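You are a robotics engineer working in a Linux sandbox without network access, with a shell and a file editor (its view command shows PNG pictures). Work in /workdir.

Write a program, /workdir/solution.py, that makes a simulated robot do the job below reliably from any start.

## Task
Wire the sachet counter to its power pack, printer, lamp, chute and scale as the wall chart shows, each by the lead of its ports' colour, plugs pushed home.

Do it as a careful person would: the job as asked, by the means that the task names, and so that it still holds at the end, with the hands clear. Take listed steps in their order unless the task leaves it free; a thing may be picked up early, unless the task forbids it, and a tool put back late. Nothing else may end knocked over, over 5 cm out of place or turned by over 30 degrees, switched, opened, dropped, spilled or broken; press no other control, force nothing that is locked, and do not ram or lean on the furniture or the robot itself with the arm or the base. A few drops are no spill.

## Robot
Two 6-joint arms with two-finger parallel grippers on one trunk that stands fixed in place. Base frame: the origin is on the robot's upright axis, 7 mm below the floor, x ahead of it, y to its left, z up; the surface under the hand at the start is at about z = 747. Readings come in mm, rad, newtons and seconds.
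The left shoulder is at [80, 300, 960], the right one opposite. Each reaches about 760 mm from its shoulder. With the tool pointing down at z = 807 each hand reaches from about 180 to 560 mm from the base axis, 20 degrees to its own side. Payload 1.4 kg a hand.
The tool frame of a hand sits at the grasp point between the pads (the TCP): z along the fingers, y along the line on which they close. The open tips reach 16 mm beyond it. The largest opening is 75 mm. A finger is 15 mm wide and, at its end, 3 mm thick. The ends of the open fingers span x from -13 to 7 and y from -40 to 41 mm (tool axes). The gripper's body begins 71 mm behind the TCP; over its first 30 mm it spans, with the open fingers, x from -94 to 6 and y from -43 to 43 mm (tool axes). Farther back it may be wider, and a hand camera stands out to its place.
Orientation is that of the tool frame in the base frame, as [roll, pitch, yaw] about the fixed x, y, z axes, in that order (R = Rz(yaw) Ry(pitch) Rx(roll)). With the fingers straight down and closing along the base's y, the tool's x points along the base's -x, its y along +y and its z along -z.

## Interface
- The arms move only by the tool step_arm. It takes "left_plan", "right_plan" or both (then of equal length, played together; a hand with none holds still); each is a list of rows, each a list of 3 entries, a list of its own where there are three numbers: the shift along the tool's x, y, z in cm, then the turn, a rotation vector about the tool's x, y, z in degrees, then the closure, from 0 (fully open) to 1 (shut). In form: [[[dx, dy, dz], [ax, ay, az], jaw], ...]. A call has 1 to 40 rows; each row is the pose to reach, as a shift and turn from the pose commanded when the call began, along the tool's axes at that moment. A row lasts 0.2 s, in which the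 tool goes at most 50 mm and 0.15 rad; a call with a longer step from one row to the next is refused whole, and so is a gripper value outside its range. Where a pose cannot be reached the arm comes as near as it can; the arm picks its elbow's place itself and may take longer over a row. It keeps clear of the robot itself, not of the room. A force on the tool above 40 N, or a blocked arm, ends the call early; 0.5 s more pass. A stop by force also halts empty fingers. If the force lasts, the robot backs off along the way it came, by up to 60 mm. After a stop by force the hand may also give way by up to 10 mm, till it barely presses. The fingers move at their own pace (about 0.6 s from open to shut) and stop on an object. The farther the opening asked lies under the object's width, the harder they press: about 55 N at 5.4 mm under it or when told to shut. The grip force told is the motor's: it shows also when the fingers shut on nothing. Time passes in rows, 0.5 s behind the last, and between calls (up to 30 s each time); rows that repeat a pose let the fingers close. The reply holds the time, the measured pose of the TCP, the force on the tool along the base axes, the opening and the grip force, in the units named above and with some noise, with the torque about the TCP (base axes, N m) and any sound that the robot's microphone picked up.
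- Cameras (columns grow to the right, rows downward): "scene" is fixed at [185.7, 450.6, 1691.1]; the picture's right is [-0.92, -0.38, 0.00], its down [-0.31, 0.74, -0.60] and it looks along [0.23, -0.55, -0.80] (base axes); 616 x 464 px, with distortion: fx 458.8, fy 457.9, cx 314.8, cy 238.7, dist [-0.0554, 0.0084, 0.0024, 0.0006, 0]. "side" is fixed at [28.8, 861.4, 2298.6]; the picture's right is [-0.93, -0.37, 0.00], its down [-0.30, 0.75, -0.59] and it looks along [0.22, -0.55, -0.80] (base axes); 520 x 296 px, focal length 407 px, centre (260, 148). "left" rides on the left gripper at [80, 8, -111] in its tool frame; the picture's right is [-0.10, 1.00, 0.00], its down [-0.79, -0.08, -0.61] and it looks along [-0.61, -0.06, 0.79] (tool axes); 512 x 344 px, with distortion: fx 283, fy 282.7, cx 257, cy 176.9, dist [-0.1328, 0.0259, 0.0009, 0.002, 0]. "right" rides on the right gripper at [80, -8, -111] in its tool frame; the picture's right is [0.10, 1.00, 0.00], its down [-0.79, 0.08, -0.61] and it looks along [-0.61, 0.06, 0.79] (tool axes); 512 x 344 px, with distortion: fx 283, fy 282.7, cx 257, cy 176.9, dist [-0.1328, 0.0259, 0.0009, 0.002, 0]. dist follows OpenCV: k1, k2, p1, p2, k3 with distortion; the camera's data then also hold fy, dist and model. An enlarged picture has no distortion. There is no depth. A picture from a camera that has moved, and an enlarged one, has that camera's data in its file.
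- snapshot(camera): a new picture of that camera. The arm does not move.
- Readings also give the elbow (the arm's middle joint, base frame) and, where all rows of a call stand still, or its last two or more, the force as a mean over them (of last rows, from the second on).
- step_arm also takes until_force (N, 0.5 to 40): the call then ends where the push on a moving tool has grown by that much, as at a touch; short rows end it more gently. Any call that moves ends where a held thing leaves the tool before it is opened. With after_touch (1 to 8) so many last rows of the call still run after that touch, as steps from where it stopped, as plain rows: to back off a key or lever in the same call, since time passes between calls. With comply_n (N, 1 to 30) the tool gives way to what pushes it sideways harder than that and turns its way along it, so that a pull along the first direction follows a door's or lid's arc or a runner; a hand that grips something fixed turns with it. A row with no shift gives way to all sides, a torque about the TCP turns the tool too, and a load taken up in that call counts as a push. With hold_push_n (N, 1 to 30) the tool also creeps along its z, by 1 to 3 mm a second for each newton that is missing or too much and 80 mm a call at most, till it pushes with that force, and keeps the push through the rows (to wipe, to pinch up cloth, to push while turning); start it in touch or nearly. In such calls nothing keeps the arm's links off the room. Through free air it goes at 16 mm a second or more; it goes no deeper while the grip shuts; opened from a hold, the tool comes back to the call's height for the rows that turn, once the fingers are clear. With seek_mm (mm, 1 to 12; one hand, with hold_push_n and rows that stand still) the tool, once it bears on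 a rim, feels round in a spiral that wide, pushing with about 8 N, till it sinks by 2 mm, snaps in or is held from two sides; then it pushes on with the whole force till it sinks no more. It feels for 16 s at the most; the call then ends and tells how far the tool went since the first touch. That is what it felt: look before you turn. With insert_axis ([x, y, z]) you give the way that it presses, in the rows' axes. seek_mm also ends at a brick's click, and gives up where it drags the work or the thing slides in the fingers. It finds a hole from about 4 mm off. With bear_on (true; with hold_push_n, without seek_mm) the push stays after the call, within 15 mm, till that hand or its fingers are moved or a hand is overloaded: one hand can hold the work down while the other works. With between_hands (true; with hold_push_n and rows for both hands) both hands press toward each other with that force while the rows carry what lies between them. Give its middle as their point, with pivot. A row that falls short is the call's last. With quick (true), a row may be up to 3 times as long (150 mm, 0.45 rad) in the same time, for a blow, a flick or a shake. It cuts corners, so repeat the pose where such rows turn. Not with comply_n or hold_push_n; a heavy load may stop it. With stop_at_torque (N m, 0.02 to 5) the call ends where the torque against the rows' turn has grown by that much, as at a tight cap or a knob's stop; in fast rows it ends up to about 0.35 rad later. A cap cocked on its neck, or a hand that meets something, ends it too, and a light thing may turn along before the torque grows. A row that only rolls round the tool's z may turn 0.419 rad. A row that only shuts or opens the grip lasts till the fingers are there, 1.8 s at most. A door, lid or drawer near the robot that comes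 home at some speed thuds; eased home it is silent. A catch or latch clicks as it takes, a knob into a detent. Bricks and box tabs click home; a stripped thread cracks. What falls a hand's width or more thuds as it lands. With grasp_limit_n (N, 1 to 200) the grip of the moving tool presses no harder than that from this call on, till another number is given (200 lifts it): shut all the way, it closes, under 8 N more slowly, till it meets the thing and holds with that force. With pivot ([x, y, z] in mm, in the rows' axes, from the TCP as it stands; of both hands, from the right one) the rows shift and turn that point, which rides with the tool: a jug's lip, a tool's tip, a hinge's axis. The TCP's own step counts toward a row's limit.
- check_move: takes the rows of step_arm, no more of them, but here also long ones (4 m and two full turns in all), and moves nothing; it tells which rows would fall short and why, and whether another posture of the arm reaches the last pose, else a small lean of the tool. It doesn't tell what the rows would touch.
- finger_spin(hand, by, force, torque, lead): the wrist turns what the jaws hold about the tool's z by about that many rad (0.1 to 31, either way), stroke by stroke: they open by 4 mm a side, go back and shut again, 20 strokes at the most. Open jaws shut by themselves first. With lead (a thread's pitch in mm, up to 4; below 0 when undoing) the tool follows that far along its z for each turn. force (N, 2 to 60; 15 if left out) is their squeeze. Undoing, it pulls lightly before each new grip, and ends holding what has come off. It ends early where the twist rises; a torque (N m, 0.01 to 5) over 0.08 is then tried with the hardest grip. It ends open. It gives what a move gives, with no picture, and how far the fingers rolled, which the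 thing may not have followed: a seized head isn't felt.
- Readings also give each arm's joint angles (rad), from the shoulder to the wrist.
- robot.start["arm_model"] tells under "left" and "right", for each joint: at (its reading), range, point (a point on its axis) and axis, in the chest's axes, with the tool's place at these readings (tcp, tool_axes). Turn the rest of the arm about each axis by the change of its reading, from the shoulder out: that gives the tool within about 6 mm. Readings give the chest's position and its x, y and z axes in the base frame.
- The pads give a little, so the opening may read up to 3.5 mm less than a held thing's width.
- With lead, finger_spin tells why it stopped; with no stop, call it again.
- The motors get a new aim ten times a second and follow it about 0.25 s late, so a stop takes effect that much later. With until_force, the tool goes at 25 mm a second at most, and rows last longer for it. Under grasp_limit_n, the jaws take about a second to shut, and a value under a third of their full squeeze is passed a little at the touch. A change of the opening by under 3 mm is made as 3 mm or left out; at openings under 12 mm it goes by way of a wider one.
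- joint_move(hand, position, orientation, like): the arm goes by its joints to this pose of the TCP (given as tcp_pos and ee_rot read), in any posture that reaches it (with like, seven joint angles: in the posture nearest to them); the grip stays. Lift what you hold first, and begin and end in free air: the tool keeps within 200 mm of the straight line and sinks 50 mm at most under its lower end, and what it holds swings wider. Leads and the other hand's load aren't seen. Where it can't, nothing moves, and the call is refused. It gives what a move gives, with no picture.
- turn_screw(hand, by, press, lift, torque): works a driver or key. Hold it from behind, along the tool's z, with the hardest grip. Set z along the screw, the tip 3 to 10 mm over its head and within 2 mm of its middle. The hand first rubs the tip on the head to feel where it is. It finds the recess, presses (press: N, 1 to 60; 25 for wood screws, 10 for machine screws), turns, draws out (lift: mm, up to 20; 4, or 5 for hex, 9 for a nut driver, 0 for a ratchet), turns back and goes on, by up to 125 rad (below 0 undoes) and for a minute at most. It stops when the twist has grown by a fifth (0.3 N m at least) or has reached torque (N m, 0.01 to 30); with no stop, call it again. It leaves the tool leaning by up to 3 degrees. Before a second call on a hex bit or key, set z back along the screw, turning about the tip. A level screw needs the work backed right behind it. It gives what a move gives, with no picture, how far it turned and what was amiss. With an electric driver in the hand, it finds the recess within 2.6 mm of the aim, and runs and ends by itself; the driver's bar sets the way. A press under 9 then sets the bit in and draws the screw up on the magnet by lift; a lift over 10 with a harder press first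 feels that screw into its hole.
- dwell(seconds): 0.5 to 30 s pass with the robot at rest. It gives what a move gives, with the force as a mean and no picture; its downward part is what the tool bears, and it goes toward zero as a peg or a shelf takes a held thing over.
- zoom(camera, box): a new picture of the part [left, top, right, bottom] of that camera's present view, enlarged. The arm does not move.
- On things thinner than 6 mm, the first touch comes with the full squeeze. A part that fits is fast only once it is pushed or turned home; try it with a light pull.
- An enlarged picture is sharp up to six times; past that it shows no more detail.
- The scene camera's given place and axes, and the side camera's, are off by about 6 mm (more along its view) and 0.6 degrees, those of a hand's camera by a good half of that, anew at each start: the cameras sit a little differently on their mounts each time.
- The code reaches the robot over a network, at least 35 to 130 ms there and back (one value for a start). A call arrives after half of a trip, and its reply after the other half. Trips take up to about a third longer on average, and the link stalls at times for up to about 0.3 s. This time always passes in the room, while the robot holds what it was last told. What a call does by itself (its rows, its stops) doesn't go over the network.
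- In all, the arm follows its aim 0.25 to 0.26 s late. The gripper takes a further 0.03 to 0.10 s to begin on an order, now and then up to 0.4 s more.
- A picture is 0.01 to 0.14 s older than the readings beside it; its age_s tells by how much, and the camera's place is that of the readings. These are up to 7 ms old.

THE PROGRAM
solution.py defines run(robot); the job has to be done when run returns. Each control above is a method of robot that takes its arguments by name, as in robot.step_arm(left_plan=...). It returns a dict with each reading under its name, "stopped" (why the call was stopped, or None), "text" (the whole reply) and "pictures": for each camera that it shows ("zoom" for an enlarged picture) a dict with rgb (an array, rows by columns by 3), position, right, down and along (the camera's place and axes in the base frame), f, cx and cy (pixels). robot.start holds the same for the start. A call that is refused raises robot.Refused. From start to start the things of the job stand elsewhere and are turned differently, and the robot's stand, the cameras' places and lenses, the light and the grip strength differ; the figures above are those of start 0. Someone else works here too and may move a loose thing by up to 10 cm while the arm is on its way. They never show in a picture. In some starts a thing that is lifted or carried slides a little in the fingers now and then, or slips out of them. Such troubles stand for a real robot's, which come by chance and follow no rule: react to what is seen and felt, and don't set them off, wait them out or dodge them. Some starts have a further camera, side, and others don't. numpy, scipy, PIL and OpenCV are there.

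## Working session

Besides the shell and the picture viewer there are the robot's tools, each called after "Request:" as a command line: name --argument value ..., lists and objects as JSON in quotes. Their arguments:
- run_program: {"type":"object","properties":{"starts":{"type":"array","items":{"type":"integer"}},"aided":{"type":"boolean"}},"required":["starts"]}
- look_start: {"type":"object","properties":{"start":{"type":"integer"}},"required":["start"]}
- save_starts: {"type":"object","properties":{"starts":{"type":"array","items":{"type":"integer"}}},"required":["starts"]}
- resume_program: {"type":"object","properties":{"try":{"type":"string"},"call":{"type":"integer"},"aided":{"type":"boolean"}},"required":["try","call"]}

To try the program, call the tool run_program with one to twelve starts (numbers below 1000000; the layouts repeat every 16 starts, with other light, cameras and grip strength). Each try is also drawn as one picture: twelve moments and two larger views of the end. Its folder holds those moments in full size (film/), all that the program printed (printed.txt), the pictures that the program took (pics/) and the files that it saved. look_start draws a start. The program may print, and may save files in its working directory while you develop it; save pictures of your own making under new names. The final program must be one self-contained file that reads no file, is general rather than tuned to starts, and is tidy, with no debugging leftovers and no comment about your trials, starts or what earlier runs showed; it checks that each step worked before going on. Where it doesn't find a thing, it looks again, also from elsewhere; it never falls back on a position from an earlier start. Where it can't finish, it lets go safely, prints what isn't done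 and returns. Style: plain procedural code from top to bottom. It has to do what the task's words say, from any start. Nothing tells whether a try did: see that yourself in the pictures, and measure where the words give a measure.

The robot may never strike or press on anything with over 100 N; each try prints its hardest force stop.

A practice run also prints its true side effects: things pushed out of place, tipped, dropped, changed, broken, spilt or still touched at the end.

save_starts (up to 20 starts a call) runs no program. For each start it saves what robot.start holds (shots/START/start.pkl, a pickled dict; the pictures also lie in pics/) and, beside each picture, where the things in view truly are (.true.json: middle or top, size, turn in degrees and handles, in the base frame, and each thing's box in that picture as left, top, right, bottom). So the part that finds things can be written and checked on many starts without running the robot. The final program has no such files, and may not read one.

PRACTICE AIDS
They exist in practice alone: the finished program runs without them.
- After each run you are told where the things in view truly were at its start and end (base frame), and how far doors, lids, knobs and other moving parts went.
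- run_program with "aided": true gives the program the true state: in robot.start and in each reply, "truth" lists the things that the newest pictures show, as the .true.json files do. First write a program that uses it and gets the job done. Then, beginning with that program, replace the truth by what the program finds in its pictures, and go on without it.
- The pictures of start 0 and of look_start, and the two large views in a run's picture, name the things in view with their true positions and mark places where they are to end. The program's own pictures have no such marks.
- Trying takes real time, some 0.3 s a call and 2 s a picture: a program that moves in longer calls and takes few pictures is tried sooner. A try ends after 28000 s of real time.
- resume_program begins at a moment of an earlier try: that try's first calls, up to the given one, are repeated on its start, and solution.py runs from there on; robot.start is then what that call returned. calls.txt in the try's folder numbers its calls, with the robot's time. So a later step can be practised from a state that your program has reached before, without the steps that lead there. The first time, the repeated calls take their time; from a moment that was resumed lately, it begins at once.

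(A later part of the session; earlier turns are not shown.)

```bash
cd /workdir && ls runs/003_start0 runs/003_start0/*/ && cut -c1-300 runs/003_start0/printed.txt | head -80; cat runs/003_start0/calls.txt
```

```text
runs/003_start0:
calls.txt
film
film.png
pics
printed.txt
solution.py

runs/003_start0/film/:
00_0s.png
01_0s.png
02_0s.png
03_4s.png
04_4s.png
05_4s.png
06_4s.png
07_4s.png
08_4s.png
09_6s.png
10_6s.png
11_6s.png

runs/003_start0/pics/:
000_left.json
000_left.png
000_right.json
000_right.png
000_scene.json
000_scene.png
000_side.json
000_side.png
004_left.json
004_left.png
005_right.json
005_right.png
006_scene.json
006_scene.png
007_zoom.json
007_zoom.png
008_zoom.json
008_zoom.png
009_zoom.json
009_zoom.png
010_zoom.json
010_zoom.png
011_zoom.json
011_zoom.png
/workdir/runs/003_start0
['stopped', 'text', 't', 'left_tcp_pos', 'left_ee_rot', 'left_wrist_force', 'left_torque', 'left_width', 'left_gripper_force', 'left_joint angles', 'left_elbow', 'right_tcp_pos', 'right_ee_rot', 'right_wrist_force', 'right_torque', 'right_width', 'right_gripper_force', 'right_joint angles', 'right_e
[{'name': 'black lead', 'centre': [291.0, 24.0, 750.0], 'corners': [[366.0, 195.0, 753.0], [220.0, -152.0, 753.0], [220.0, -152.0, 753.0], [366.0, 195.0, 753.0]], 'top_z': 753.0}, {'name': 'black plug', 'centre': [366.0, 216.0, 753.0], 'size': [13.0, 13.0, 48.0], 'yaw': -2.0, 'tilt': 90, 'foot_top_z
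## joint_move 0.78 <class 'dict'> [] 1.2 None
t: 1.2
left_tcp_pos: [397.3, 296.5, 885.7]
left_ee_rot: [-3.129, 0.007, 3.129]
left_wrist_force: [1.0, 0.2, 0.1]
left_torque: [-0.01, 0.0, -0.03]
left_width: 75.0
left_gripper_force: 0.1
left_joint angles: [0.005, 0.461, 0.0, 1.634, 1.042, 1.559, -0.007]
left_elbow: [196.9, 299.0, 1196.1]
right_tcp_pos: [380.8, -98.2, 835.1]
right_ee_rot: [3.138, 0.611, 2.979]
right_wrist_force: [-0.8, -1.3, 0.8]
right_torque: [-0.03, 0.08, 0.03]
right_width: 75.0
right_gripper_force: 0.1
right_joint angles: [0.677, 0.309, 0.0, 2.129, 0.262, 2.009, 0.738]
right_elbow: [138.0, -237.1, 1210.8]
chest position: [0.1, -0.1, 960.0]
chest axes: [[1.0, 0.0, 0.0], [0.0, 1.0, 0.0], [0.0, 0.0, 1.0]]
## joint_move 0.73 <class 'dict'> [] 2.4 None
t: 2.4
left_tcp_pos: [401.6, 148.7, 827.5]
left_ee_rot: [-3.136, 0.6, 2.958]
left_wrist_force: [2.7, -1.1, 0.5]
left_torque: [0.03, 0.04, -0.01]
left_width: 75.0
left_gripper_force: 0.0
left_joint angles: [0.456, 0.251, 0.0, 2.271, 0.035, 1.719, 0.227]
left_elbow: [136.9, 262.0, 1215.9]
right_tcp_pos: [380.6, -97.7, 834.9]
right_ee_rot: [3.131, 0.611, 2.969]
right_wrist_force: [-0.3, 0.5, 1.2]
right_torque: [-0.04, 0.07, 0.04]
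right_width: 75.0
right_gripper_force: 0.1
right_joint angles: [0.679, 0.309, 0.0, 2.129, 0.262, 2.009, 0.747]
right_elbow: [138.0, -237.1, 1210.8]
chest position: [0.1, -0.1, 960.0]
chest axes: [[1.0, 0.0, 0.0], [0.0, 1.0, 0.0], [0.0, 0.0, 1.0]]
## step_arm 0.83 <class 'dict'> [] 4.0 None
t: 4.0
left_tcp_pos: [401.3, 149.8, 827.1]
left_ee_rot: [3.142, 0.6, 2.956]
left_wrist_force: [2.2, -0.5, 0.8]
left_mean force: [1.73, -0.31, -0.58]
left_torque: [-0.01, 0.02, -0.04]
left_width: 23.0
left_gripper_force: 0.0
left_joint angles: [0.457, 0.25, 0.0, 2.272, 0.037, 1.724, 0.227]
left_elbow: [136.2, 261.9, 1215.9]
right_tcp_pos: [380.6, -97.7, 834.9]
right_ee_rot: [3.131, 0.611, 2.969]
right_wrist_force: [-0.8, 0.6, 0.3]
right_mean force: [-0.19, -0.19, 0.84]
right_torque: [-0.03, 0.02, 0.02]
right_width: 75.0
right_gripper_force: 0.0
right_joint angles: [0.679, 0.309, 0.0, 2.129, 0.262, 2.009, 0.747]
right_elbow: [138.0, -237.1, 1210.8]
left joints allow a turn about the tool's z of: [2.443, -1.745]
chest position: [0.1, -0.1, 960.0]
chest axes: [[1.0, 0.0, 0.0], [0.0, 1.0, 0.0], [0.0, 0.0, 1.0]]
[{'name': 'black lead', 'centre': [291.0, 24.0, 750.0], 'corners': [[366.0, 195.0, 753.0], [220.0, -152.0, 753.0], [220.0, -152.0, 753.0], [366.0, 195.0, 753.0]], 'top_z': 753.0}, {'name': 'black plug', 'centre': [366.0, 216.0, 753.0], 'size': [13.0, 13.0, 48.0], 'yaw': -2.0, 'tilt': 90, 'foot_top_z
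## snapshot 0.55 <class 'dict'> ['left'] None None
taken
## snapshot 0.45 <class 'dict'> ['right'] None None
## snapshot 0.53 <class 'dict'> ['scene'] None None
## zoom 0.35 <class 'dict'> ['zoom'] None None
1.90 times; it has an f, cx and cy of its own
{'position': array([251.4, -85.4, 881.4]), 'right': array([ 0.0857,  0.9952, -0.0471]), 'down': array([0.3016, 0.0192, 0.9532]), 'along': array([ 0.9495, -0.096 , -0.2985]), 'f': 536.6, 'cx': 259.0, 'cy': 236.0, 'age_s': 0.035, 'rgb': (346, 512, 3)}
## zoom 0.39 <class 'dict'> ['zoom'] None None
## zoom 0.4 <class 'dict'> ['zoom'] None None
{'position': array([276.3, 181.2, 873. ]), 'right': array([0.2612, 0.9637, 0.0555]), 'down': array([ 0.2849, -0.1319,  0.9495]), 'along': array([ 0.9223, -0.2322, -0.3091]), 'f': 240.1, 'cx': 259.7, 'cy': 178.8, 'age_s': 0.044, 'rgb': (346, 512, 3)}
## zoom 0.38 <class 'dict'> ['zoom'] None None
{'position': array([276.3, 181.2, 873. ]), 'right': array([0.2612, 0.9637, 0.0555]), 'down': array([ 0.2849, -0.1319,  0.9495]), 'along': array([ 0.9223, -0.2322, -0.3091]), 'f': 963.0, 'cx': 280.7, 'cy': 266.3, 'age_s': 0.047, 'rgb': (346, 512, 3)}
## zoom 0.43 <class 'dict'> ['zoom'] None None
1 1.2 s joint_move
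2 2.4 s joint_move
3 4.0 s step_arm
4 4.0 s snapshot
5 4.1 s snapshot
6 4.2 s snapshot
7 4.2 s zoom
8 4.3 s zoom
9 4.3 s zoom
10 4.4 s zoom
11 4.5 s zoom
12 4.6 s check_move
13 6.1 s dwell
```

View /workdir/runs/003_start0/film.png

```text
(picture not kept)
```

```bash
cd /workdir && cat > mont.py <<'E'
import sys,cv2,numpy as np,glob,os
def mont(files,out,cols=3,w=512,rot=True,h=None):
    ims=[]
    for f in files:
        im=cv2.imread(f) if isinstance(f,str) else f
        if rot and isinstance(f,str) and im.shape[1]==512: im=im[::-1,::-1]
        hh=h or int(w*346/512)
        s=min(w/im.shape[1],hh/im.shape[0])
        im=cv2.resize(im,None,fx=s,fy=s,interpolation=cv2.INTER_AREA if s<1 else cv2.INTER_CUBIC)
        c=np.zeros((hh,w,3),np.uint8); c[:min(hh,im.shape[0]),:min(w,im.shape[1])]=im[:hh,:w]
        if isinstance(f,str): cv2.putText(c,os.path.basename(f)[:-4],(4,14),0,0.5,(0,255,255),1)
        ims.append(c)
    while len(ims)%cols: ims.append(ims[0]*0)
    cv2.imwrite(out,np.vstack([np.hstack(ims[i:i+cols]) for i in range(0,len(ims),cols)]))
if __name__=='__main__':
    mont(sys.argv[3:],'v/m.png',int(sys.argv[1]),int(sys.argv[2]))
E
python3 mont.py 2 700 runs/003_start0/pics/00[4789]*.png runs/003_start0/pics/01*.png
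```

```text
(no output)
```

View /workdir/v/m.png

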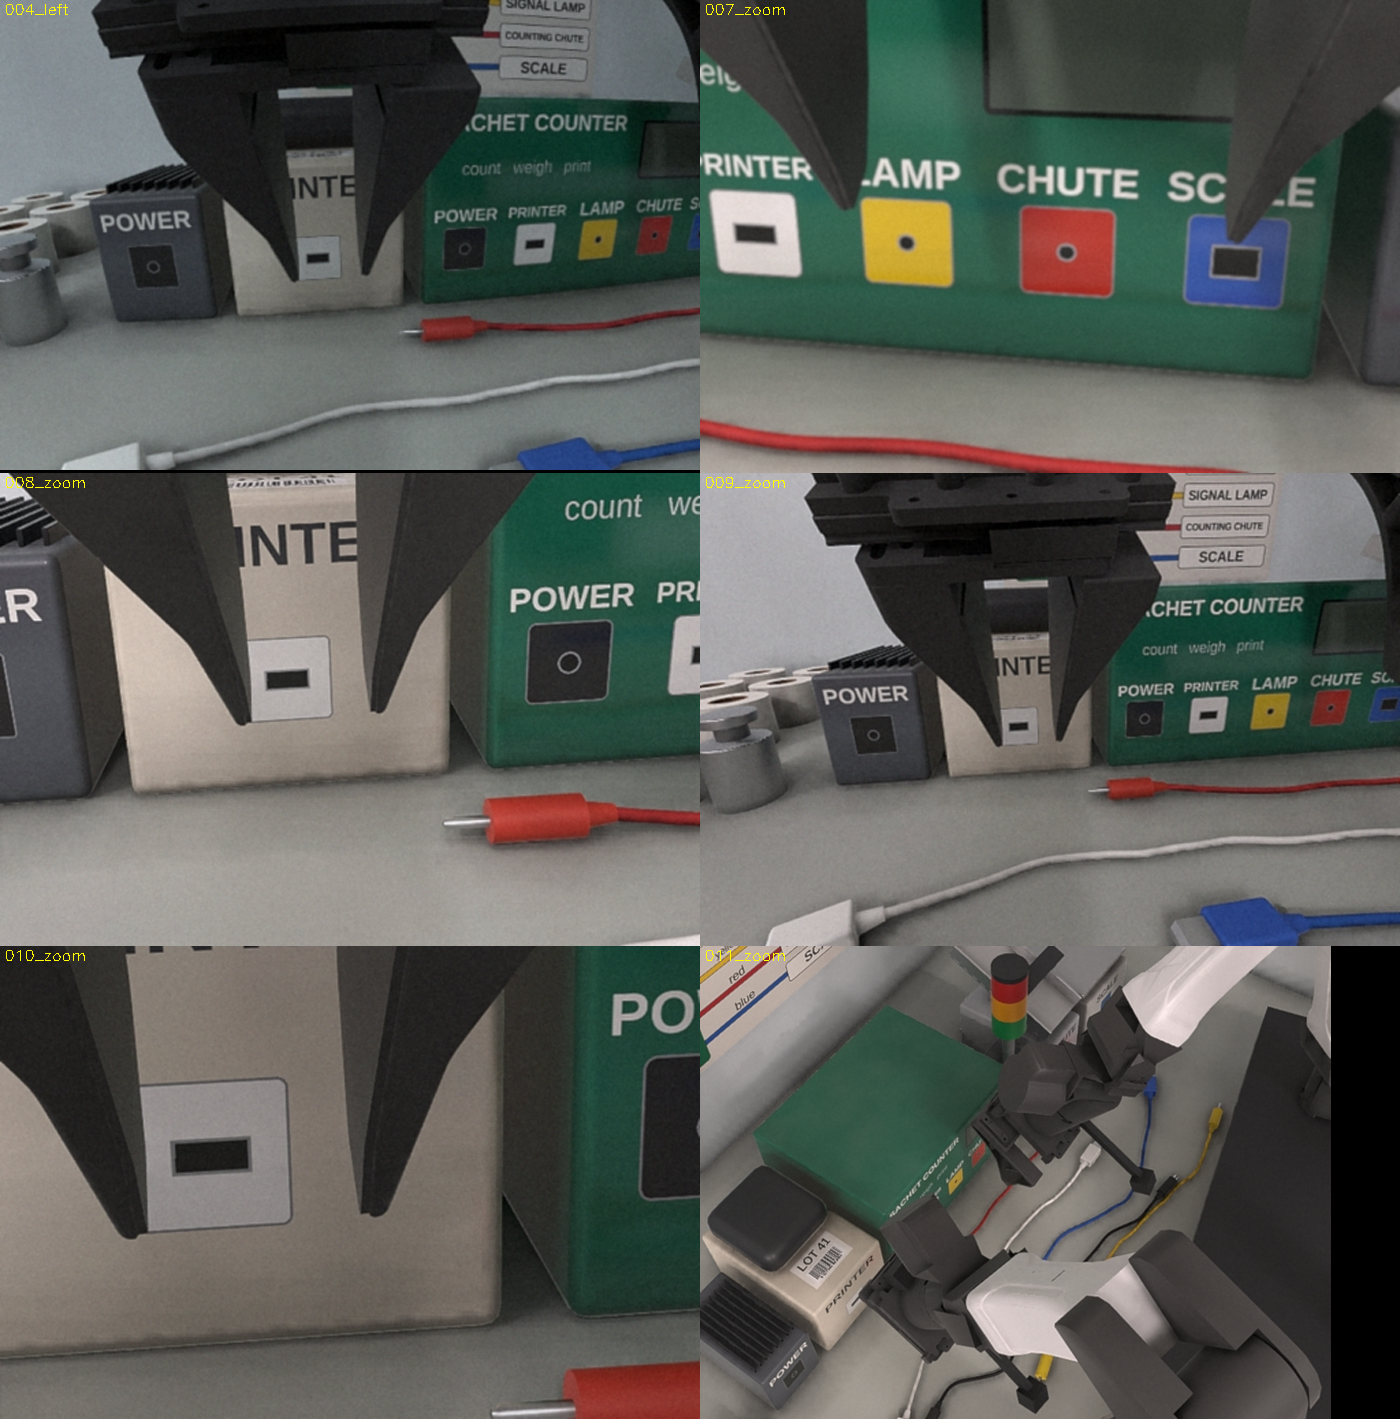

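```bash
cd /workdir && mkdir -p src && cat > src/kin0.py <<'E'
import numpy as np, time, cv2, pickle, os
from scipy.spatial.transform import Rotation as Rot
SIDE={'left':1.0,'right':-1.0}
L1,L2,L3,BEND=264.0,252.24,74.0,0.24017
WRIST=np.array([-44.0,0,-166.8])
LO=np.array([-2.583,-1.535,0.035,-1.535,0.035,-2.059]); HI=np.array([3.019,2.059,3.054,1.535,3.106,2.059])
def rx(a): c,s=np.cos(a),np.sin(a); return np.array([[1,0,0],[0,c,-s],[0,s,c]])
def ry(a): c,s=np.cos(a),np.sin(a); return np.array([[c,0,s],[0,1,0],[-s,0,c]])
def rz(a): c,s=np.cos(a),np.sin(a); return np.array([[c,-s,0],[s,c,0],[0,0,1]])
def pose(R,p):
    T=np.eye(4); T[:3,:3]=R; T[:3,3]=p; return T
def tool(heading,pitch):
    return rz(np.radians(heading))@ry(np.pi-np.radians(pitch))
def fk(hand,q):
    s=SIDE[hand]; A=rz(-s*q[0]); a=q[1]; b=a+q[2]-BEND; c=q[1]+q[2]+q[3]
    w=np.array([20+L1*np.sin(a)+L2*np.sin(b)+L3*np.sin(c),0,L1*np.cos(a)+L2*np.cos(b)+L3*np.cos(c)])
    R=A@ry(c)@rx(-s*(q[4]-np.pi/2))@rz(-s*q[5])
    return pose(R,np.array([60,300*s,960])+A@w-R@WRIST)
def ik(hand,T):
    s=SIDE[hand]; R=T[:3,:3]; w=T[:3,3]+R@WRIST-[60,300*s,960]
    az=np.arctan2(w[1],w[0]); M=rz(-az)@R
    c=np.arctan2(M[0,2],M[2,2])%(2*np.pi); t=-np.arcsin(M[1,2]); roll=np.arctan2(M[1,0],M[1,1])
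    x=np.hypot(w[0],w[1])-20-L3*np.sin(c); z=w[2]-L3*np.cos(c)
    k=(x*x+z*z-L1*L1-L2*L2)/(2*L1*L2)
    if abs(k)>1: return None
    e=np.arccos(k); a=np.arctan2(x,z)-np.arctan2(L2*np.sin(e),L1+L2*k)
    return np.array([-s*az,a,e+BEND,c-a-e-BEND,np.pi/2-s*t,-s*roll])
def margin(hand,T):
    q=ik(hand,T)
    return -1 if q is None else min((q-LO).min(),(HI-q).min())
def read_pose(r,hand):
    return pose(Rot.from_euler('xyz',r[hand+'_ee_rot']).as_matrix(),r[hand+'_tcp_pos'])
def read_q(r,hand): return np.delete(np.array(r[hand+'_joint angles']),2)
E
cat > t1.py <<'E'
exec(open('src/kin0.py').read())
np.set_printoptions(precision=4,suppress=True,linewidth=150)
for s in [0,1,4,10]:
    d=pickle.load(open(f'shots/{s}/start.pkl','rb'))
    for h in SIDE:
        m=d['arm_model'][h]; q=np.delete(m['at'],2)
        T=fk(h,q); print(T[:3,3]-[0,0,960]-m['tcp'], np.abs(T[:3,:3].T-m['tool_axes']).max(), ik(h,read_pose(d,h))-read_q(d,h), d['chest position'])
r={'right_tcp_pos': [380.6, -97.7, 834.9],'right_ee_rot': [3.131, 0.611, 2.969],'left_tcp_pos': [401.3, 149.8, 827.1],'left_ee_rot': [3.142, 0.6, 2.956]}
print(ik('right',read_pose(r,'right')),ik('left',read_pose(r,'left')))
print(ik('right',pose(tool(-10,35),[380,-100,830])),ik('left',pose(tool(-10,35),[400,150,830])))
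import json,glob
for pitch in [0,20,30,40,50]:
  n=0;bad=[]
  for s in range(16):
    T={}
    for f in glob.glob(f'shots/{s}/pics/*.true.json'):
        for t in json.load(open(f))['things']:
            if 'plug' in t['name']: T[tuple(t['centre'])]=t
    for c,t in T.items():
        m=[margin(h,pose(tool(90+t['yaw'],pitch),np.array(c)+[0,0,8])) for h in SIDE]
        n+=1
        if max(m)<0.05: bad.append((s,t['name'][:3],c[:2],t['yaw'],np.round(m,2)))
  print(pitch,n,len(bad))
  if pitch==40:
    for b in bad[:40]: print('  ',b)
E
python3 t1.py
```

```text
[-0.0027 -0.0334 -0.5199] 0.00010719387210710897 [-0.0002 -0.0008 -0.003   0.0016 -0.0009 -0.0008] [0.1, -0.1, 960.0]
[-0.0386  0.0259 -0.5722] 0.00020470618262816848 [-0.0005 -0.0011 -0.0001  0.0007  0.0003 -0.0001] [0.1, -0.1, 960.0]
[-0.0109  0.0724 -0.528 ] 0.00011467968661350121 [-0.0003  0.0023 -0.0032  0.0016 -0.0011 -0.0008] [0.1, -0.1, 959.9]
[-0.0349 -0.039  -0.543 ] 8.676590725473395e-05 [-0.0011  0.0019 -0.0061  0.004  -0.0016 -0.0015] [0.1, -0.1, 959.9]
[ 0.0134  0.0096 -0.5028] 4.635495160809633e-05 [-0.0004  0.0012 -0.003   0.0015 -0.0012  0.0001] [-0.0, 0.2, 959.8]
[ 0.0428 -0.0112 -0.4772] 8.358397637545263e-05 [ 0.0003  0.0001 -0.002   0.0015  0.0002 -0.0003] [-0.0, 0.2, 959.8]
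[-0.0056  0.0508 -0.4842] 0.00010926371451869601 [ 0.0004 -0.0007 -0.0023  0.0027  0.0012  0.0008] [-0.2, 0.1, 960.0]
[ 0.0283  0.044  -0.4891] 7.505246028022446e-05 [-0.0007  0.0007 -0.0026  0.0014  0.     -0.0003] [-0.2, 0.1, 960.0]
[0.6784 0.308  2.1295 0.2636 2.0091 0.748 ] [0.4558 0.2482 2.2733 0.0371 1.7217 0.2248]
[0.6778 0.3192 2.1365 0.2541 2.0173 0.7529] [0.4608 0.2323 2.2844 0.0334 1.7335 0.2366]
0 156 21
20 156 22
30 156 26
40 156 23
   (0, 'whi', (389.0, 238.0), 11.0, array([-0.2, -1. ]))
   (1, 'bla', (335.0, -267.0), 167.0, array([-1.  , -0.21]))
   (2, 'bla', (360.0, 251.0), 32.0, array([-0.51, -1.  ]))
   (2, 'red', (483.0, 201.0), -1.0, array([ 0.02, -1.  ]))
   (2, 'red', (426.0, -229.0), 162.0, array([-1.  , -0.31]))
   (3, 'whi', (372.0, -276.0), 169.0, array([-1.  , -0.11]))
   (4, 'whi', (369.0, 289.0), 48.0, array([-0.63, -1.  ]))
   (5, 'whi', (372.0, -263.0), 173.0, array([-1.  , -0.08]))
   (5, 'blu', (285.0, -267.0), 107.0, array([-1.  , -0.99]))
   (6, 'red', (361.0, 181.0), 44.0, array([-0.81, -1.  ]))
   (7, 'bla', (415.0, 429.0), 53.0, array([-0.37, -1.  ]))
   (7, 'blu', (289.0, 341.0), 43.0, array([-0.44, -1.  ]))
   (8, 'bla', (350.0, 282.0), 43.0, array([-0.59, -1.  ]))
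   (8, 'red', (432.0, -293.0), 158.0, array([-1.  , -0.21]))
   (9, 'bla', (377.0, 362.0), 36.0, array([-0.26, -1.  ]))
   (9, 'blu', (468.0, 258.0), 6.0, array([ 0.01, -1.  ]))
   (10, 'whi', (481.0, 214.0), 18.0, array([-0.3, -1. ]))
   (11, 'red', (506.0, 145.0), -1.0, array([-0.08, -1.  ]))
   (12, 'red', (409.0, -304.0), 161.0, array([-1.  , -0.14]))
   (13, 'bla', (268.0, 310.0), 28.0, array([-0.36, -1.  ]))
   (13, 'red', (418.0, 266.0), 14.0, array([-0.15, -1.  ]))
   (14, 'red', (359.0, -293.0), 145.0, array([-1.  , -0.45]))
   (15, 'whi', (377.0, -320.0), 157.0, array([-1.  , -0.17]))
50 156 23
```

```bash
cd /workdir && sed -i 's/-166.8/-166.3/' src/kin0.py && cat > src/e1.py <<'E'
def run(robot):
    log=[]
    def jm(h,p,hd,pi):
        T=pose(tool(hd,pi),p)
        try:
            robot.joint_move(hand=h, position=list(map(float,p)), orientation=list(Rot.from_matrix(T[:3,:3]).as_euler('xyz')))
        except robot.Refused as e:
            print('refused',h,p,hd,pi,e,margin(h,T))
        r=robot.dwell(seconds=0.5)
        print(h,p,hd,pi,r[h+'_tcp_pos'],np.round(ik(h,read_pose(r,h))-ik(h,T),4))
        log.append({k:v for k,v in r.items() if k not in('pictures','text')})
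        return r
    def zoom_at(cam,X,half):
        p=robot.snapshot(camera=cam)['pictures'][cam]
        d=np.array(X)-p['position']; u=p['cx']+p['f']*(d@p['right'])/(d@p['along']); v=p['cy']+p['f']*(d@p['down'])/(d@p['along'])
        w=half*p['f']/(d@p['along'])
        H,W=p['rgb'].shape[:2]
        robot.zoom(camera=cam,box=[int(max(0,u-w*1.5)),int(max(0,v-w)),int(min(W,u+w*1.5)),int(min(H,v+w))])
    jm('right',[330,-170,860],0,0)
    robot.step_arm(right_plan=[[[0,0,0],[0,0,0],0.8]]*3)
    jm('left',[350,40,950],-90,50)
    zoom_at('left',[360,-170,930],110)
    zoom_at('left',[360,-170,890],60)
    zoom_at('left',[335,-170,865],32)
    zoom_at('scene',[360,-170,930],130)
    jm('right',[330,-200,860],90,0)
    zoom_at('left',[330,-170,930],110)
    zoom_at('left',[330,-200,870],40)
    robot.step_arm(right_plan=[[[0,0,0],[0,0,0],0.0]]*3)
    zoom_at('left',[330,-170,930],110)
    robot.step_arm(right_plan=[[[0,0,0],[0,0,0],1.0]]*3)
    zoom_at('left',[330,-170,930],110)
    robot.step_arm(right_plan=[[[0,0,0],[0,0,0],0.0]]*3)
    jm('right',[281,-327,800],-45,0)
    zoom_at('right',[281,-327,753],30)
    jm('right',[290,-370,790],105,40)
    zoom_at('right',[281,-327,753],22)
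    zoom_at('right',[320,-181,753],22)
    jm('right',[310,-220,790],80,40)
    zoom_at('right',[320,-181,753],22)
    zoom_at('right',[212,-173,753],22)
    jm('left',[350,230,790],-10,40)
    zoom_at('left',[366,216,753],24)
    zoom_at('left',[389,238,753],24)
    jm('left',[310,85,790],-10,40)
    zoom_at('left',[343,85,753],24)
    zoom_at('left',[274,112,753],24)
    jm('left',[340,85,800],-10,-25)
    zoom_at('left',[343,85,753],24)
    jm('left',[385,230,800],-10,-25)
    zoom_at('left',[366,216,753],24)
    zoom_at('left',[389,238,753],24)
E
cat src/kin0.py src/e1.py > solution.py
```

```text
(no output)
```

Request:
run_program --starts '[0]'

```text
start 0: the program crashed; ended at 24 s after 54 calls; force stops 0; side effects: none; picture: runs/004_start0/film.png
truly, at the start (base frame, mm): black lead middle [291.0, 24.0, 750.0]; black plug middle [366.0, 216.0, 753.0], turned -2.0 degrees; black plug middle [212.0, -173.0, 753.0], turned 161.0 degrees; white lead middle [375.0, 27.0, 749.0]; white plug middle [389.0, 238.0, 753.0], turned 11.0 degrees; white plug middle [320.0, -181.0, 753.0], turned 169.0 degrees; yellow lead middle [230.0, -98.0, 750.0]; yellow plug middle [181.0, -308.0, 753.0], turned 180.0 degrees; red lead middle [397.0, -138.0, 749.0]; red plug middle [445.0, 74.0, 753.0], turned -13.0 degrees; red plug middle [375.0, -354.0, 753.0], turned -180.0 degrees; blue lead middle [286.0, -120.0, 749.0]; blue plug middle [343.0, 85.0, 753.0], turned -8.0 degrees; blue plug middle [281.0, -327.0, 753.0], turned -162.0 degrees; large check weight middle [531.0, 323.0, 779.0], turned -12.0 degrees; large check weight middle [541.0, 376.0, 779.0], turned -12.0 degrees
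truly, at the end (base frame, mm): black lead middle [291.0, 24.0, 750.0]; black plug middle [366.0, 216.0, 753.0], turned -2.0 degrees; black plug middle [212.0, -173.0, 753.0], turned 161.0 degrees; white lead middle [375.0, 27.0, 749.0]; white plug middle [389.0, 238.0, 753.0], turned 11.0 degrees; white plug middle [320.0, -181.0, 753.0], turned 169.0 degrees; yellow lead middle [230.0, -98.0, 750.0]; yellow plug middle [274.0, 112.0, 753.0], turned 3.0 degrees; yellow plug middle [181.0, -308.0, 753.0], turned 180.0 degrees; red lead middle [397.0, -138.0, 749.0]; red plug middle [445.0, 74.0, 753.0], turned -13.0 degrees; blue lead middle [286.0, -120.0, 749.0]; blue plug middle [343.0, 85.0, 753.0], turned -8.0 degrees; large check weight middle [531.0, 323.0, 779.0], turned -12.0 degrees; large check weight middle [541.0, 376.0, 779.0], turned -12.0 degrees; small check weight middle [552.0, 429.0, 770.0], turned -12.0 degrees
right [330, -170, 860] 0 0 [326.3, -172.2, 862.5] [ 0.0029 -0.0157  0.011   0.0076  0.007  -0.0077]
left [350, 40, 950] -90 50 [352.7, 39.1, 948.9] [ 0.0006  0.0125 -0.0123  0.0021  0.006   0.0055]
right [330, -200, 860] 90 0 [329.6, -202.0, 858.8] [-0.0043  0.0124 -0.0085  0.0102  0.0037  0.012 ]
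right [281, -327, 800] -45 0 [279.1, -327.3, 798.6] [ 0.0028  0.0139 -0.0079  0.011   0.0066 -0.006 ]
refused right [290, -370, 790] 105 40 it found no way there; nothing moved -0.42001613688830775
right [290, -370, 790] 105 40 [279.1, -327.3, 798.6] [ 0.2907 -0.2674  0.2489 -0.496   0.4831  3.0318]
right [310, -220, 790] 80 40 [308.4, -221.8, 787.4] [-0.0038  0.0115 -0.0033  0.0054  0.0054  0.0045]
left [350, 230, 790] -10 40 [350.8, 227.9, 789.2] [ 0.0052  0.0083 -0.011   0.0096 -0.0038 -0.008 ]
refused left [310, 85, 790] -10 40 it found no way there; nothing moved 0.5268130040295507
left [310, 85, 790] -10 40 [350.8, 227.9, 789.2] [-0.5872 -0.1179  0.2008 -0.1924 -0.364  -0.4947]
Traceback (most recent call last):
  File "solution.py", line 80, in run
    zoom_at('left',[274,112,753],24)
    ~~~~~~~^^^^^^^^^^^^^^^^^^^^^^^^^
  File "solution.py", line 51, in zoom_at
    robot.zoom(camera=cam,box=[int(max(0,u-w*1.5)),int(max(0,v-w)),int(min(W,u+w*1.5)),int(min(H,v+w))])
    ~~~~~~~~~~^^^^^^^^^^^^^^^^^^^^^^^^^^^^^^^^^^^^^^^^^^^^^^^^^^^^^^^^^^^^^^^^^^^^^^^^^^^^^^^^^^^^^^^^^^
Refused: -20 is not a number from 0 to 512
```

```bash
cd /workdir && ls runs/004_start0/pics/*zoom.png; python3 mont.py 3 620 $(ls runs/004_start0/pics/*zoom.png | head -8)
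```

```text
runs/004_start0/pics/008_zoom.png
runs/004_start0/pics/010_zoom.png
runs/004_start0/pics/012_zoom.png
runs/004_start0/pics/014_zoom.png
runs/004_start0/pics/018_zoom.png
runs/004_start0/pics/020_zoom.png
runs/004_start0/pics/023_zoom.png
runs/004_start0/pics/027_zoom.png
runs/004_start0/pics/032_zoom.png
runs/004_start0/pics/037_zoom.png
runs/004_start0/pics/039_zoom.png
runs/004_start0/pics/043_zoom.png
runs/004_start0/pics/045_zoom.png
runs/004_start0/pics/050_zoom.png
runs/004_start0/pics/052_zoom.png
runs/004_start0/pics/056_zoom.png
```

View /workdir/v/m.png

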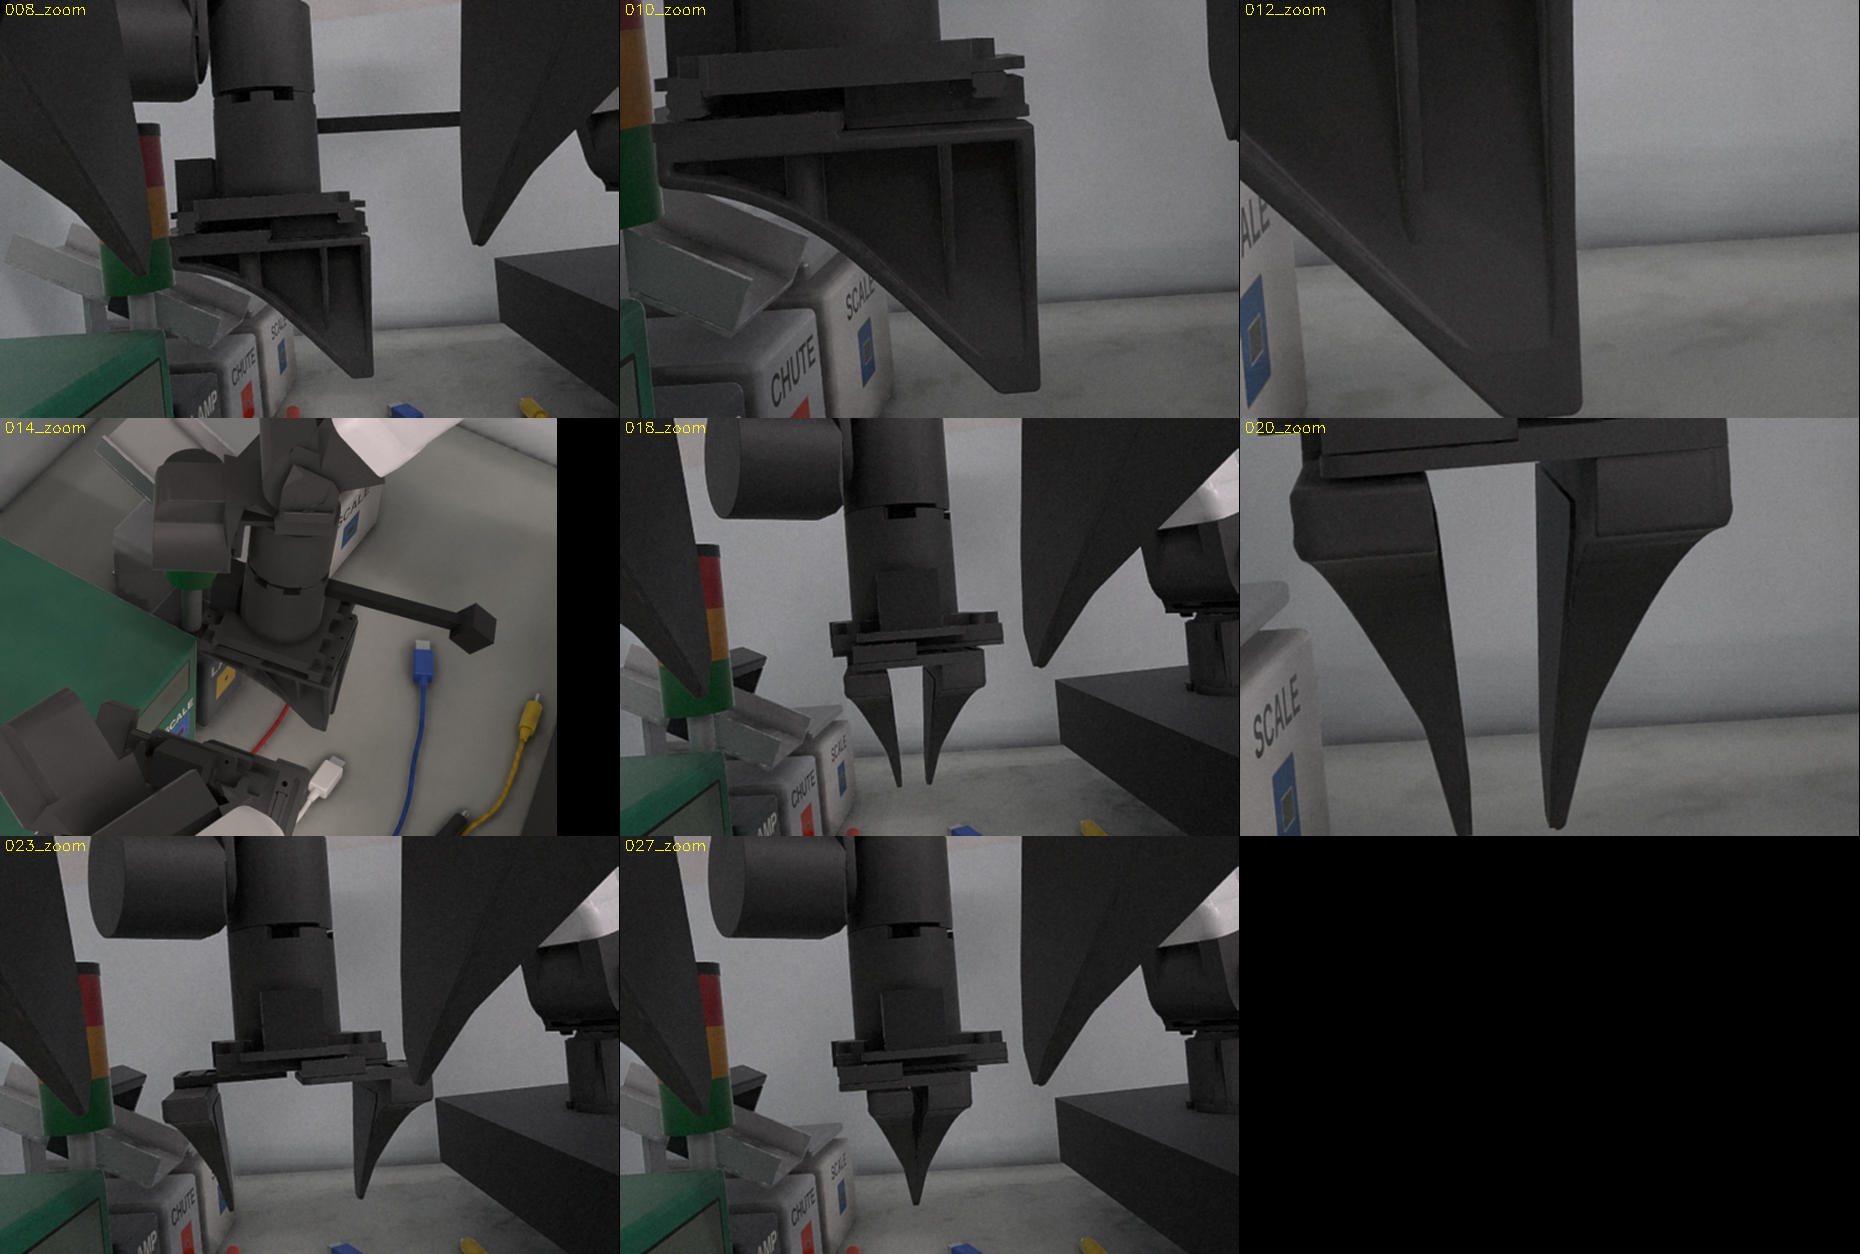

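```bash
cd /workdir && python3 mont.py 3 620 $(ls runs/004_start0/pics/*zoom.png | tail -8)
```

```text
(no output)
```

View /workdir/v/m.png

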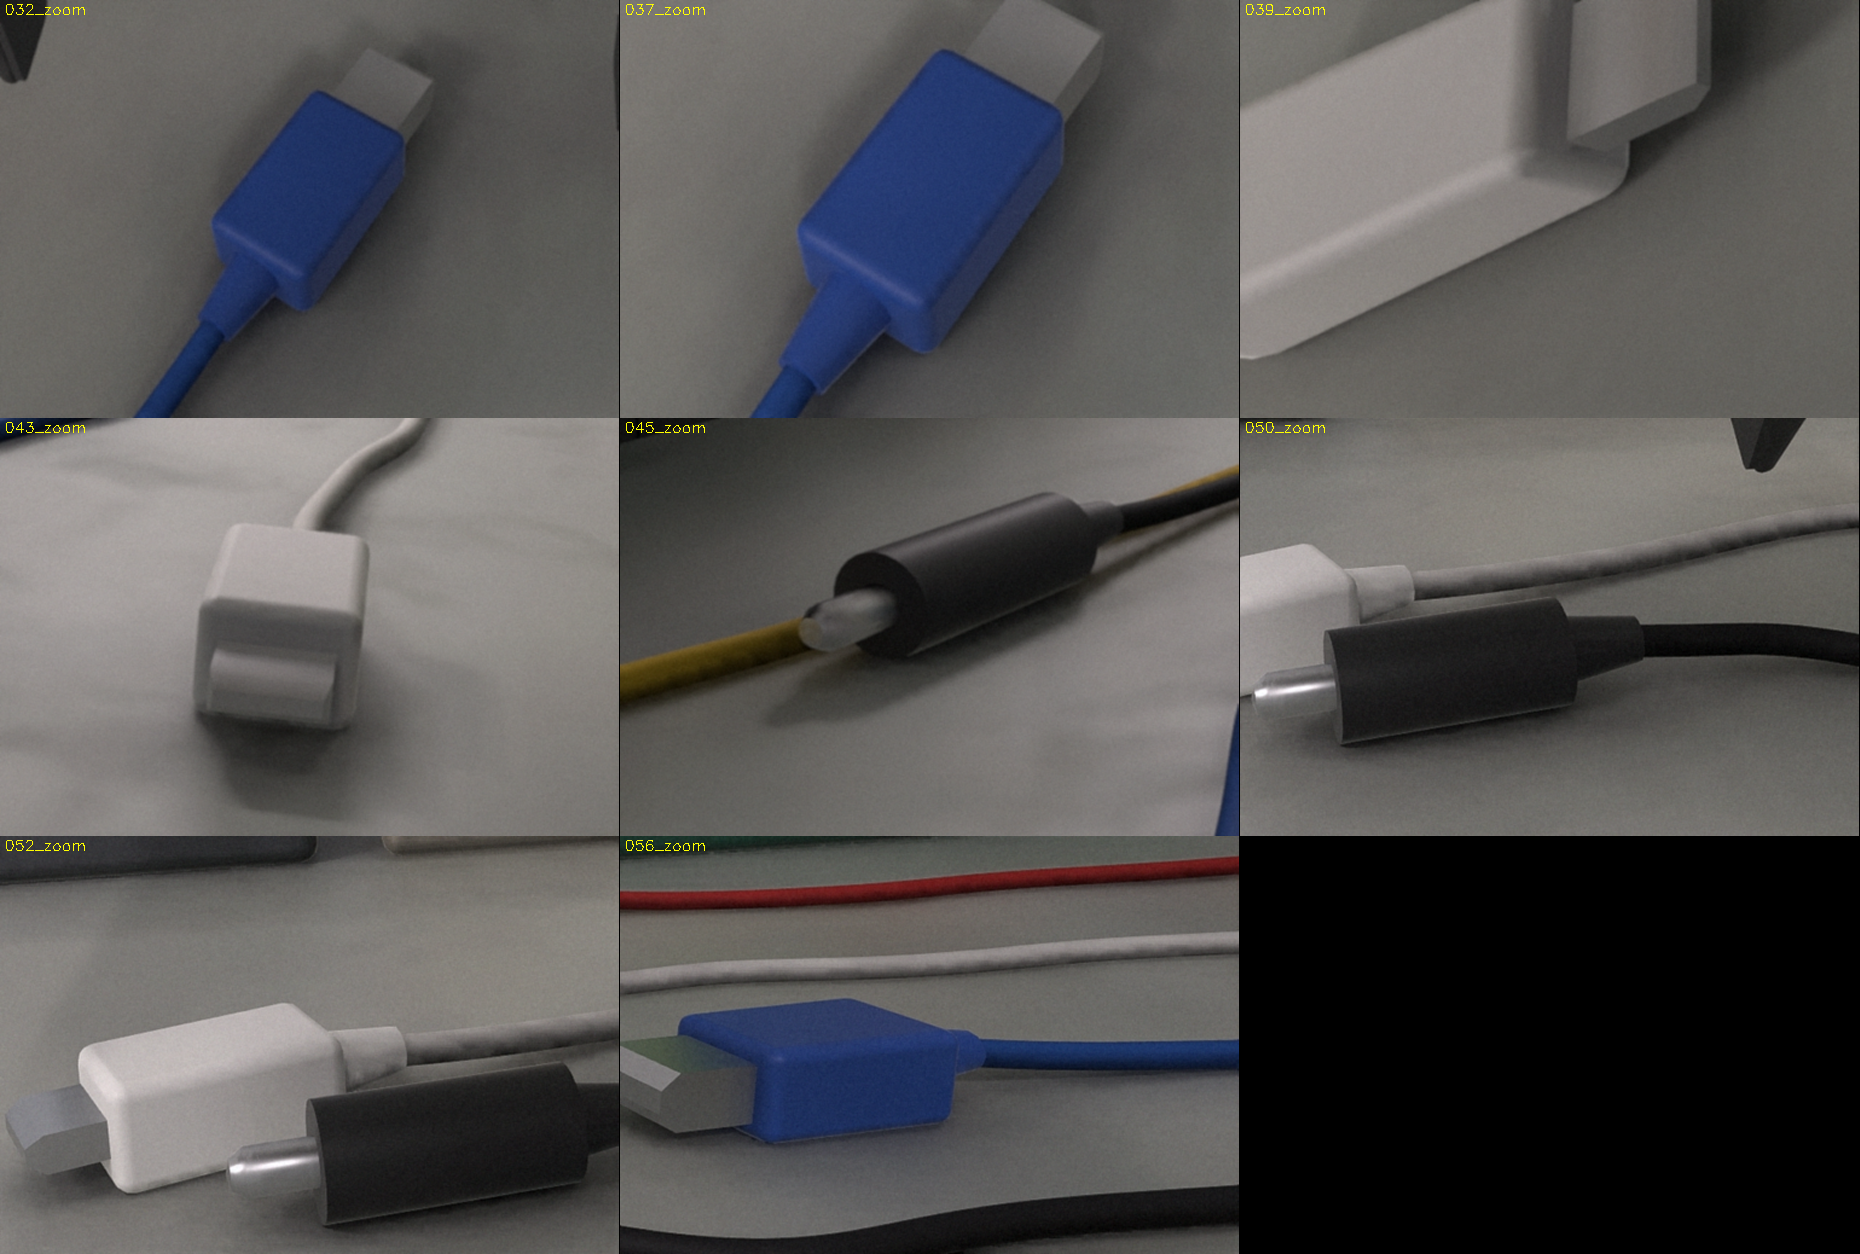

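```bash
cd /workdir && cat > src/e2.py <<'E'
def run(robot):
    rng=np.random.default_rng(1)
    cmd={}; data=[]; fr=[]
    def jm(h,T):
        robot.joint_move(hand=h, position=list(map(float,T[:3,3])), orientation=list(Rot.from_matrix(T[:3,:3]).as_euler('xyz')))
        cmd[h]=T
    def go(h,T,hold=1,jaw=0.0):
        D=np.linalg.inv(cmd[h])@T; rv=Rot.from_matrix(D[:3,:3]).as_rotvec(); d=D[:3,3]
        n=int(max(np.linalg.norm(d)/35,np.linalg.norm(rv)/0.13))+1
        rows=[[list(d*k/n/10),list(np.degrees(rv)*k/n),jaw] for k in list(range(1,n+1))+[n]*hold]
        r=robot.step_arm(**{h+'_plan':rows}); cmd[h]=T
        if r['stopped']: print('STOP',r['stopped'])
        extra=[l for l in r['text'].split('\n') if not l.startswith(('left_','right_','t:','chest','left joints','right joints'))]
        if extra: print(extra)
        return r
    def shot(h,r,box,tag):
        p=robot.zoom(camera=h,box=box)['pictures']['zoom'] if box else robot.snapshot(camera=h)['pictures'][h]
        data.append(dict(hand=h,tag=tag,pic=p,r={k:v for k,v in r.items() if k not in('pictures','text')},cmd=cmd.get(h),box=box))
    park={h:pose(tool(0,20),[330,400*SIDE[h],1020]) for h in SIDE}
    for h in SIDE:
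        cmd[h]=read_pose(robot.start,h)
        T=cmd[h].copy(); T[0,3]=min(T[0,3],320); T[2,3]=max(T[2,3],1000)
        go(h,T)
        jm(h,park[h])
    r=robot.dwell(seconds=0.5)
    shot('scene',r,None,'scene')
    for h in SIDE:
        s=SIDE[h]
        for y in [330,150,-30]:
            r=go(h,pose(tool(0,-20),[330,y*s,960])); shot(h,r,None,'top')
        for y in [-30,150,330]:
            r=go(h,pose(tool(0,30),[330,y*s,860])); shot(h,r,None,'front'); shot(h,r,[100,20,412,230],'frontz')
        for i in range(16):
            p=np.array([rng.uniform(330,400),s*rng.uniform(-100,220),rng.uniform(810,860)])
            hd=np.degrees(np.arctan2(30-p[1],520-p[0]))+rng.uniform(-15,15)
            T=pose(tool(hd,rng.uniform(25,50))@rz(rng.uniform(-.1,.1)),p)
            if margin(h,T)<0.1: continue
            r=go(h,T); shot(h,r,None,'err'); shot(h,r,[100,20,412,230],'errz')
        T0=pose(tool(0,48),[400,s*60,820]); go(h,T0)
        for ax in range(3):
            for d in [2,4,6,8,10,12,10,8,6,4,2,0]:
                T=T0.copy(); T[ax,3]+=d; r=go(h,T,0); fr.append((h,ik(h,T),ik(h,read_pose(r,h)),r['t'],r[h+'_wrist_force']))
                print(h,ax,d,np.round(np.array(r[h+'_tcp_pos'])-T0[:3,3],1),np.round(1000*(fr[-1][2]-fr[-1][1]),1),r['t'],r[h+'_wrist_force'])
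        for i in range(4):
            r=robot.dwell(seconds=2**i); print(np.round(np.array(r[h+'_tcp_pos'])-T0[:3,3],1),r['t'])
        go(h,pose(tool(0,20),[330,100*s,950]))
        go(h,park[h])
    pickle.dump((data,fr),open('data.pkl','wb'))
E
cat src/kin0.py src/e2.py > solution.py
```

```text
(no output)
```

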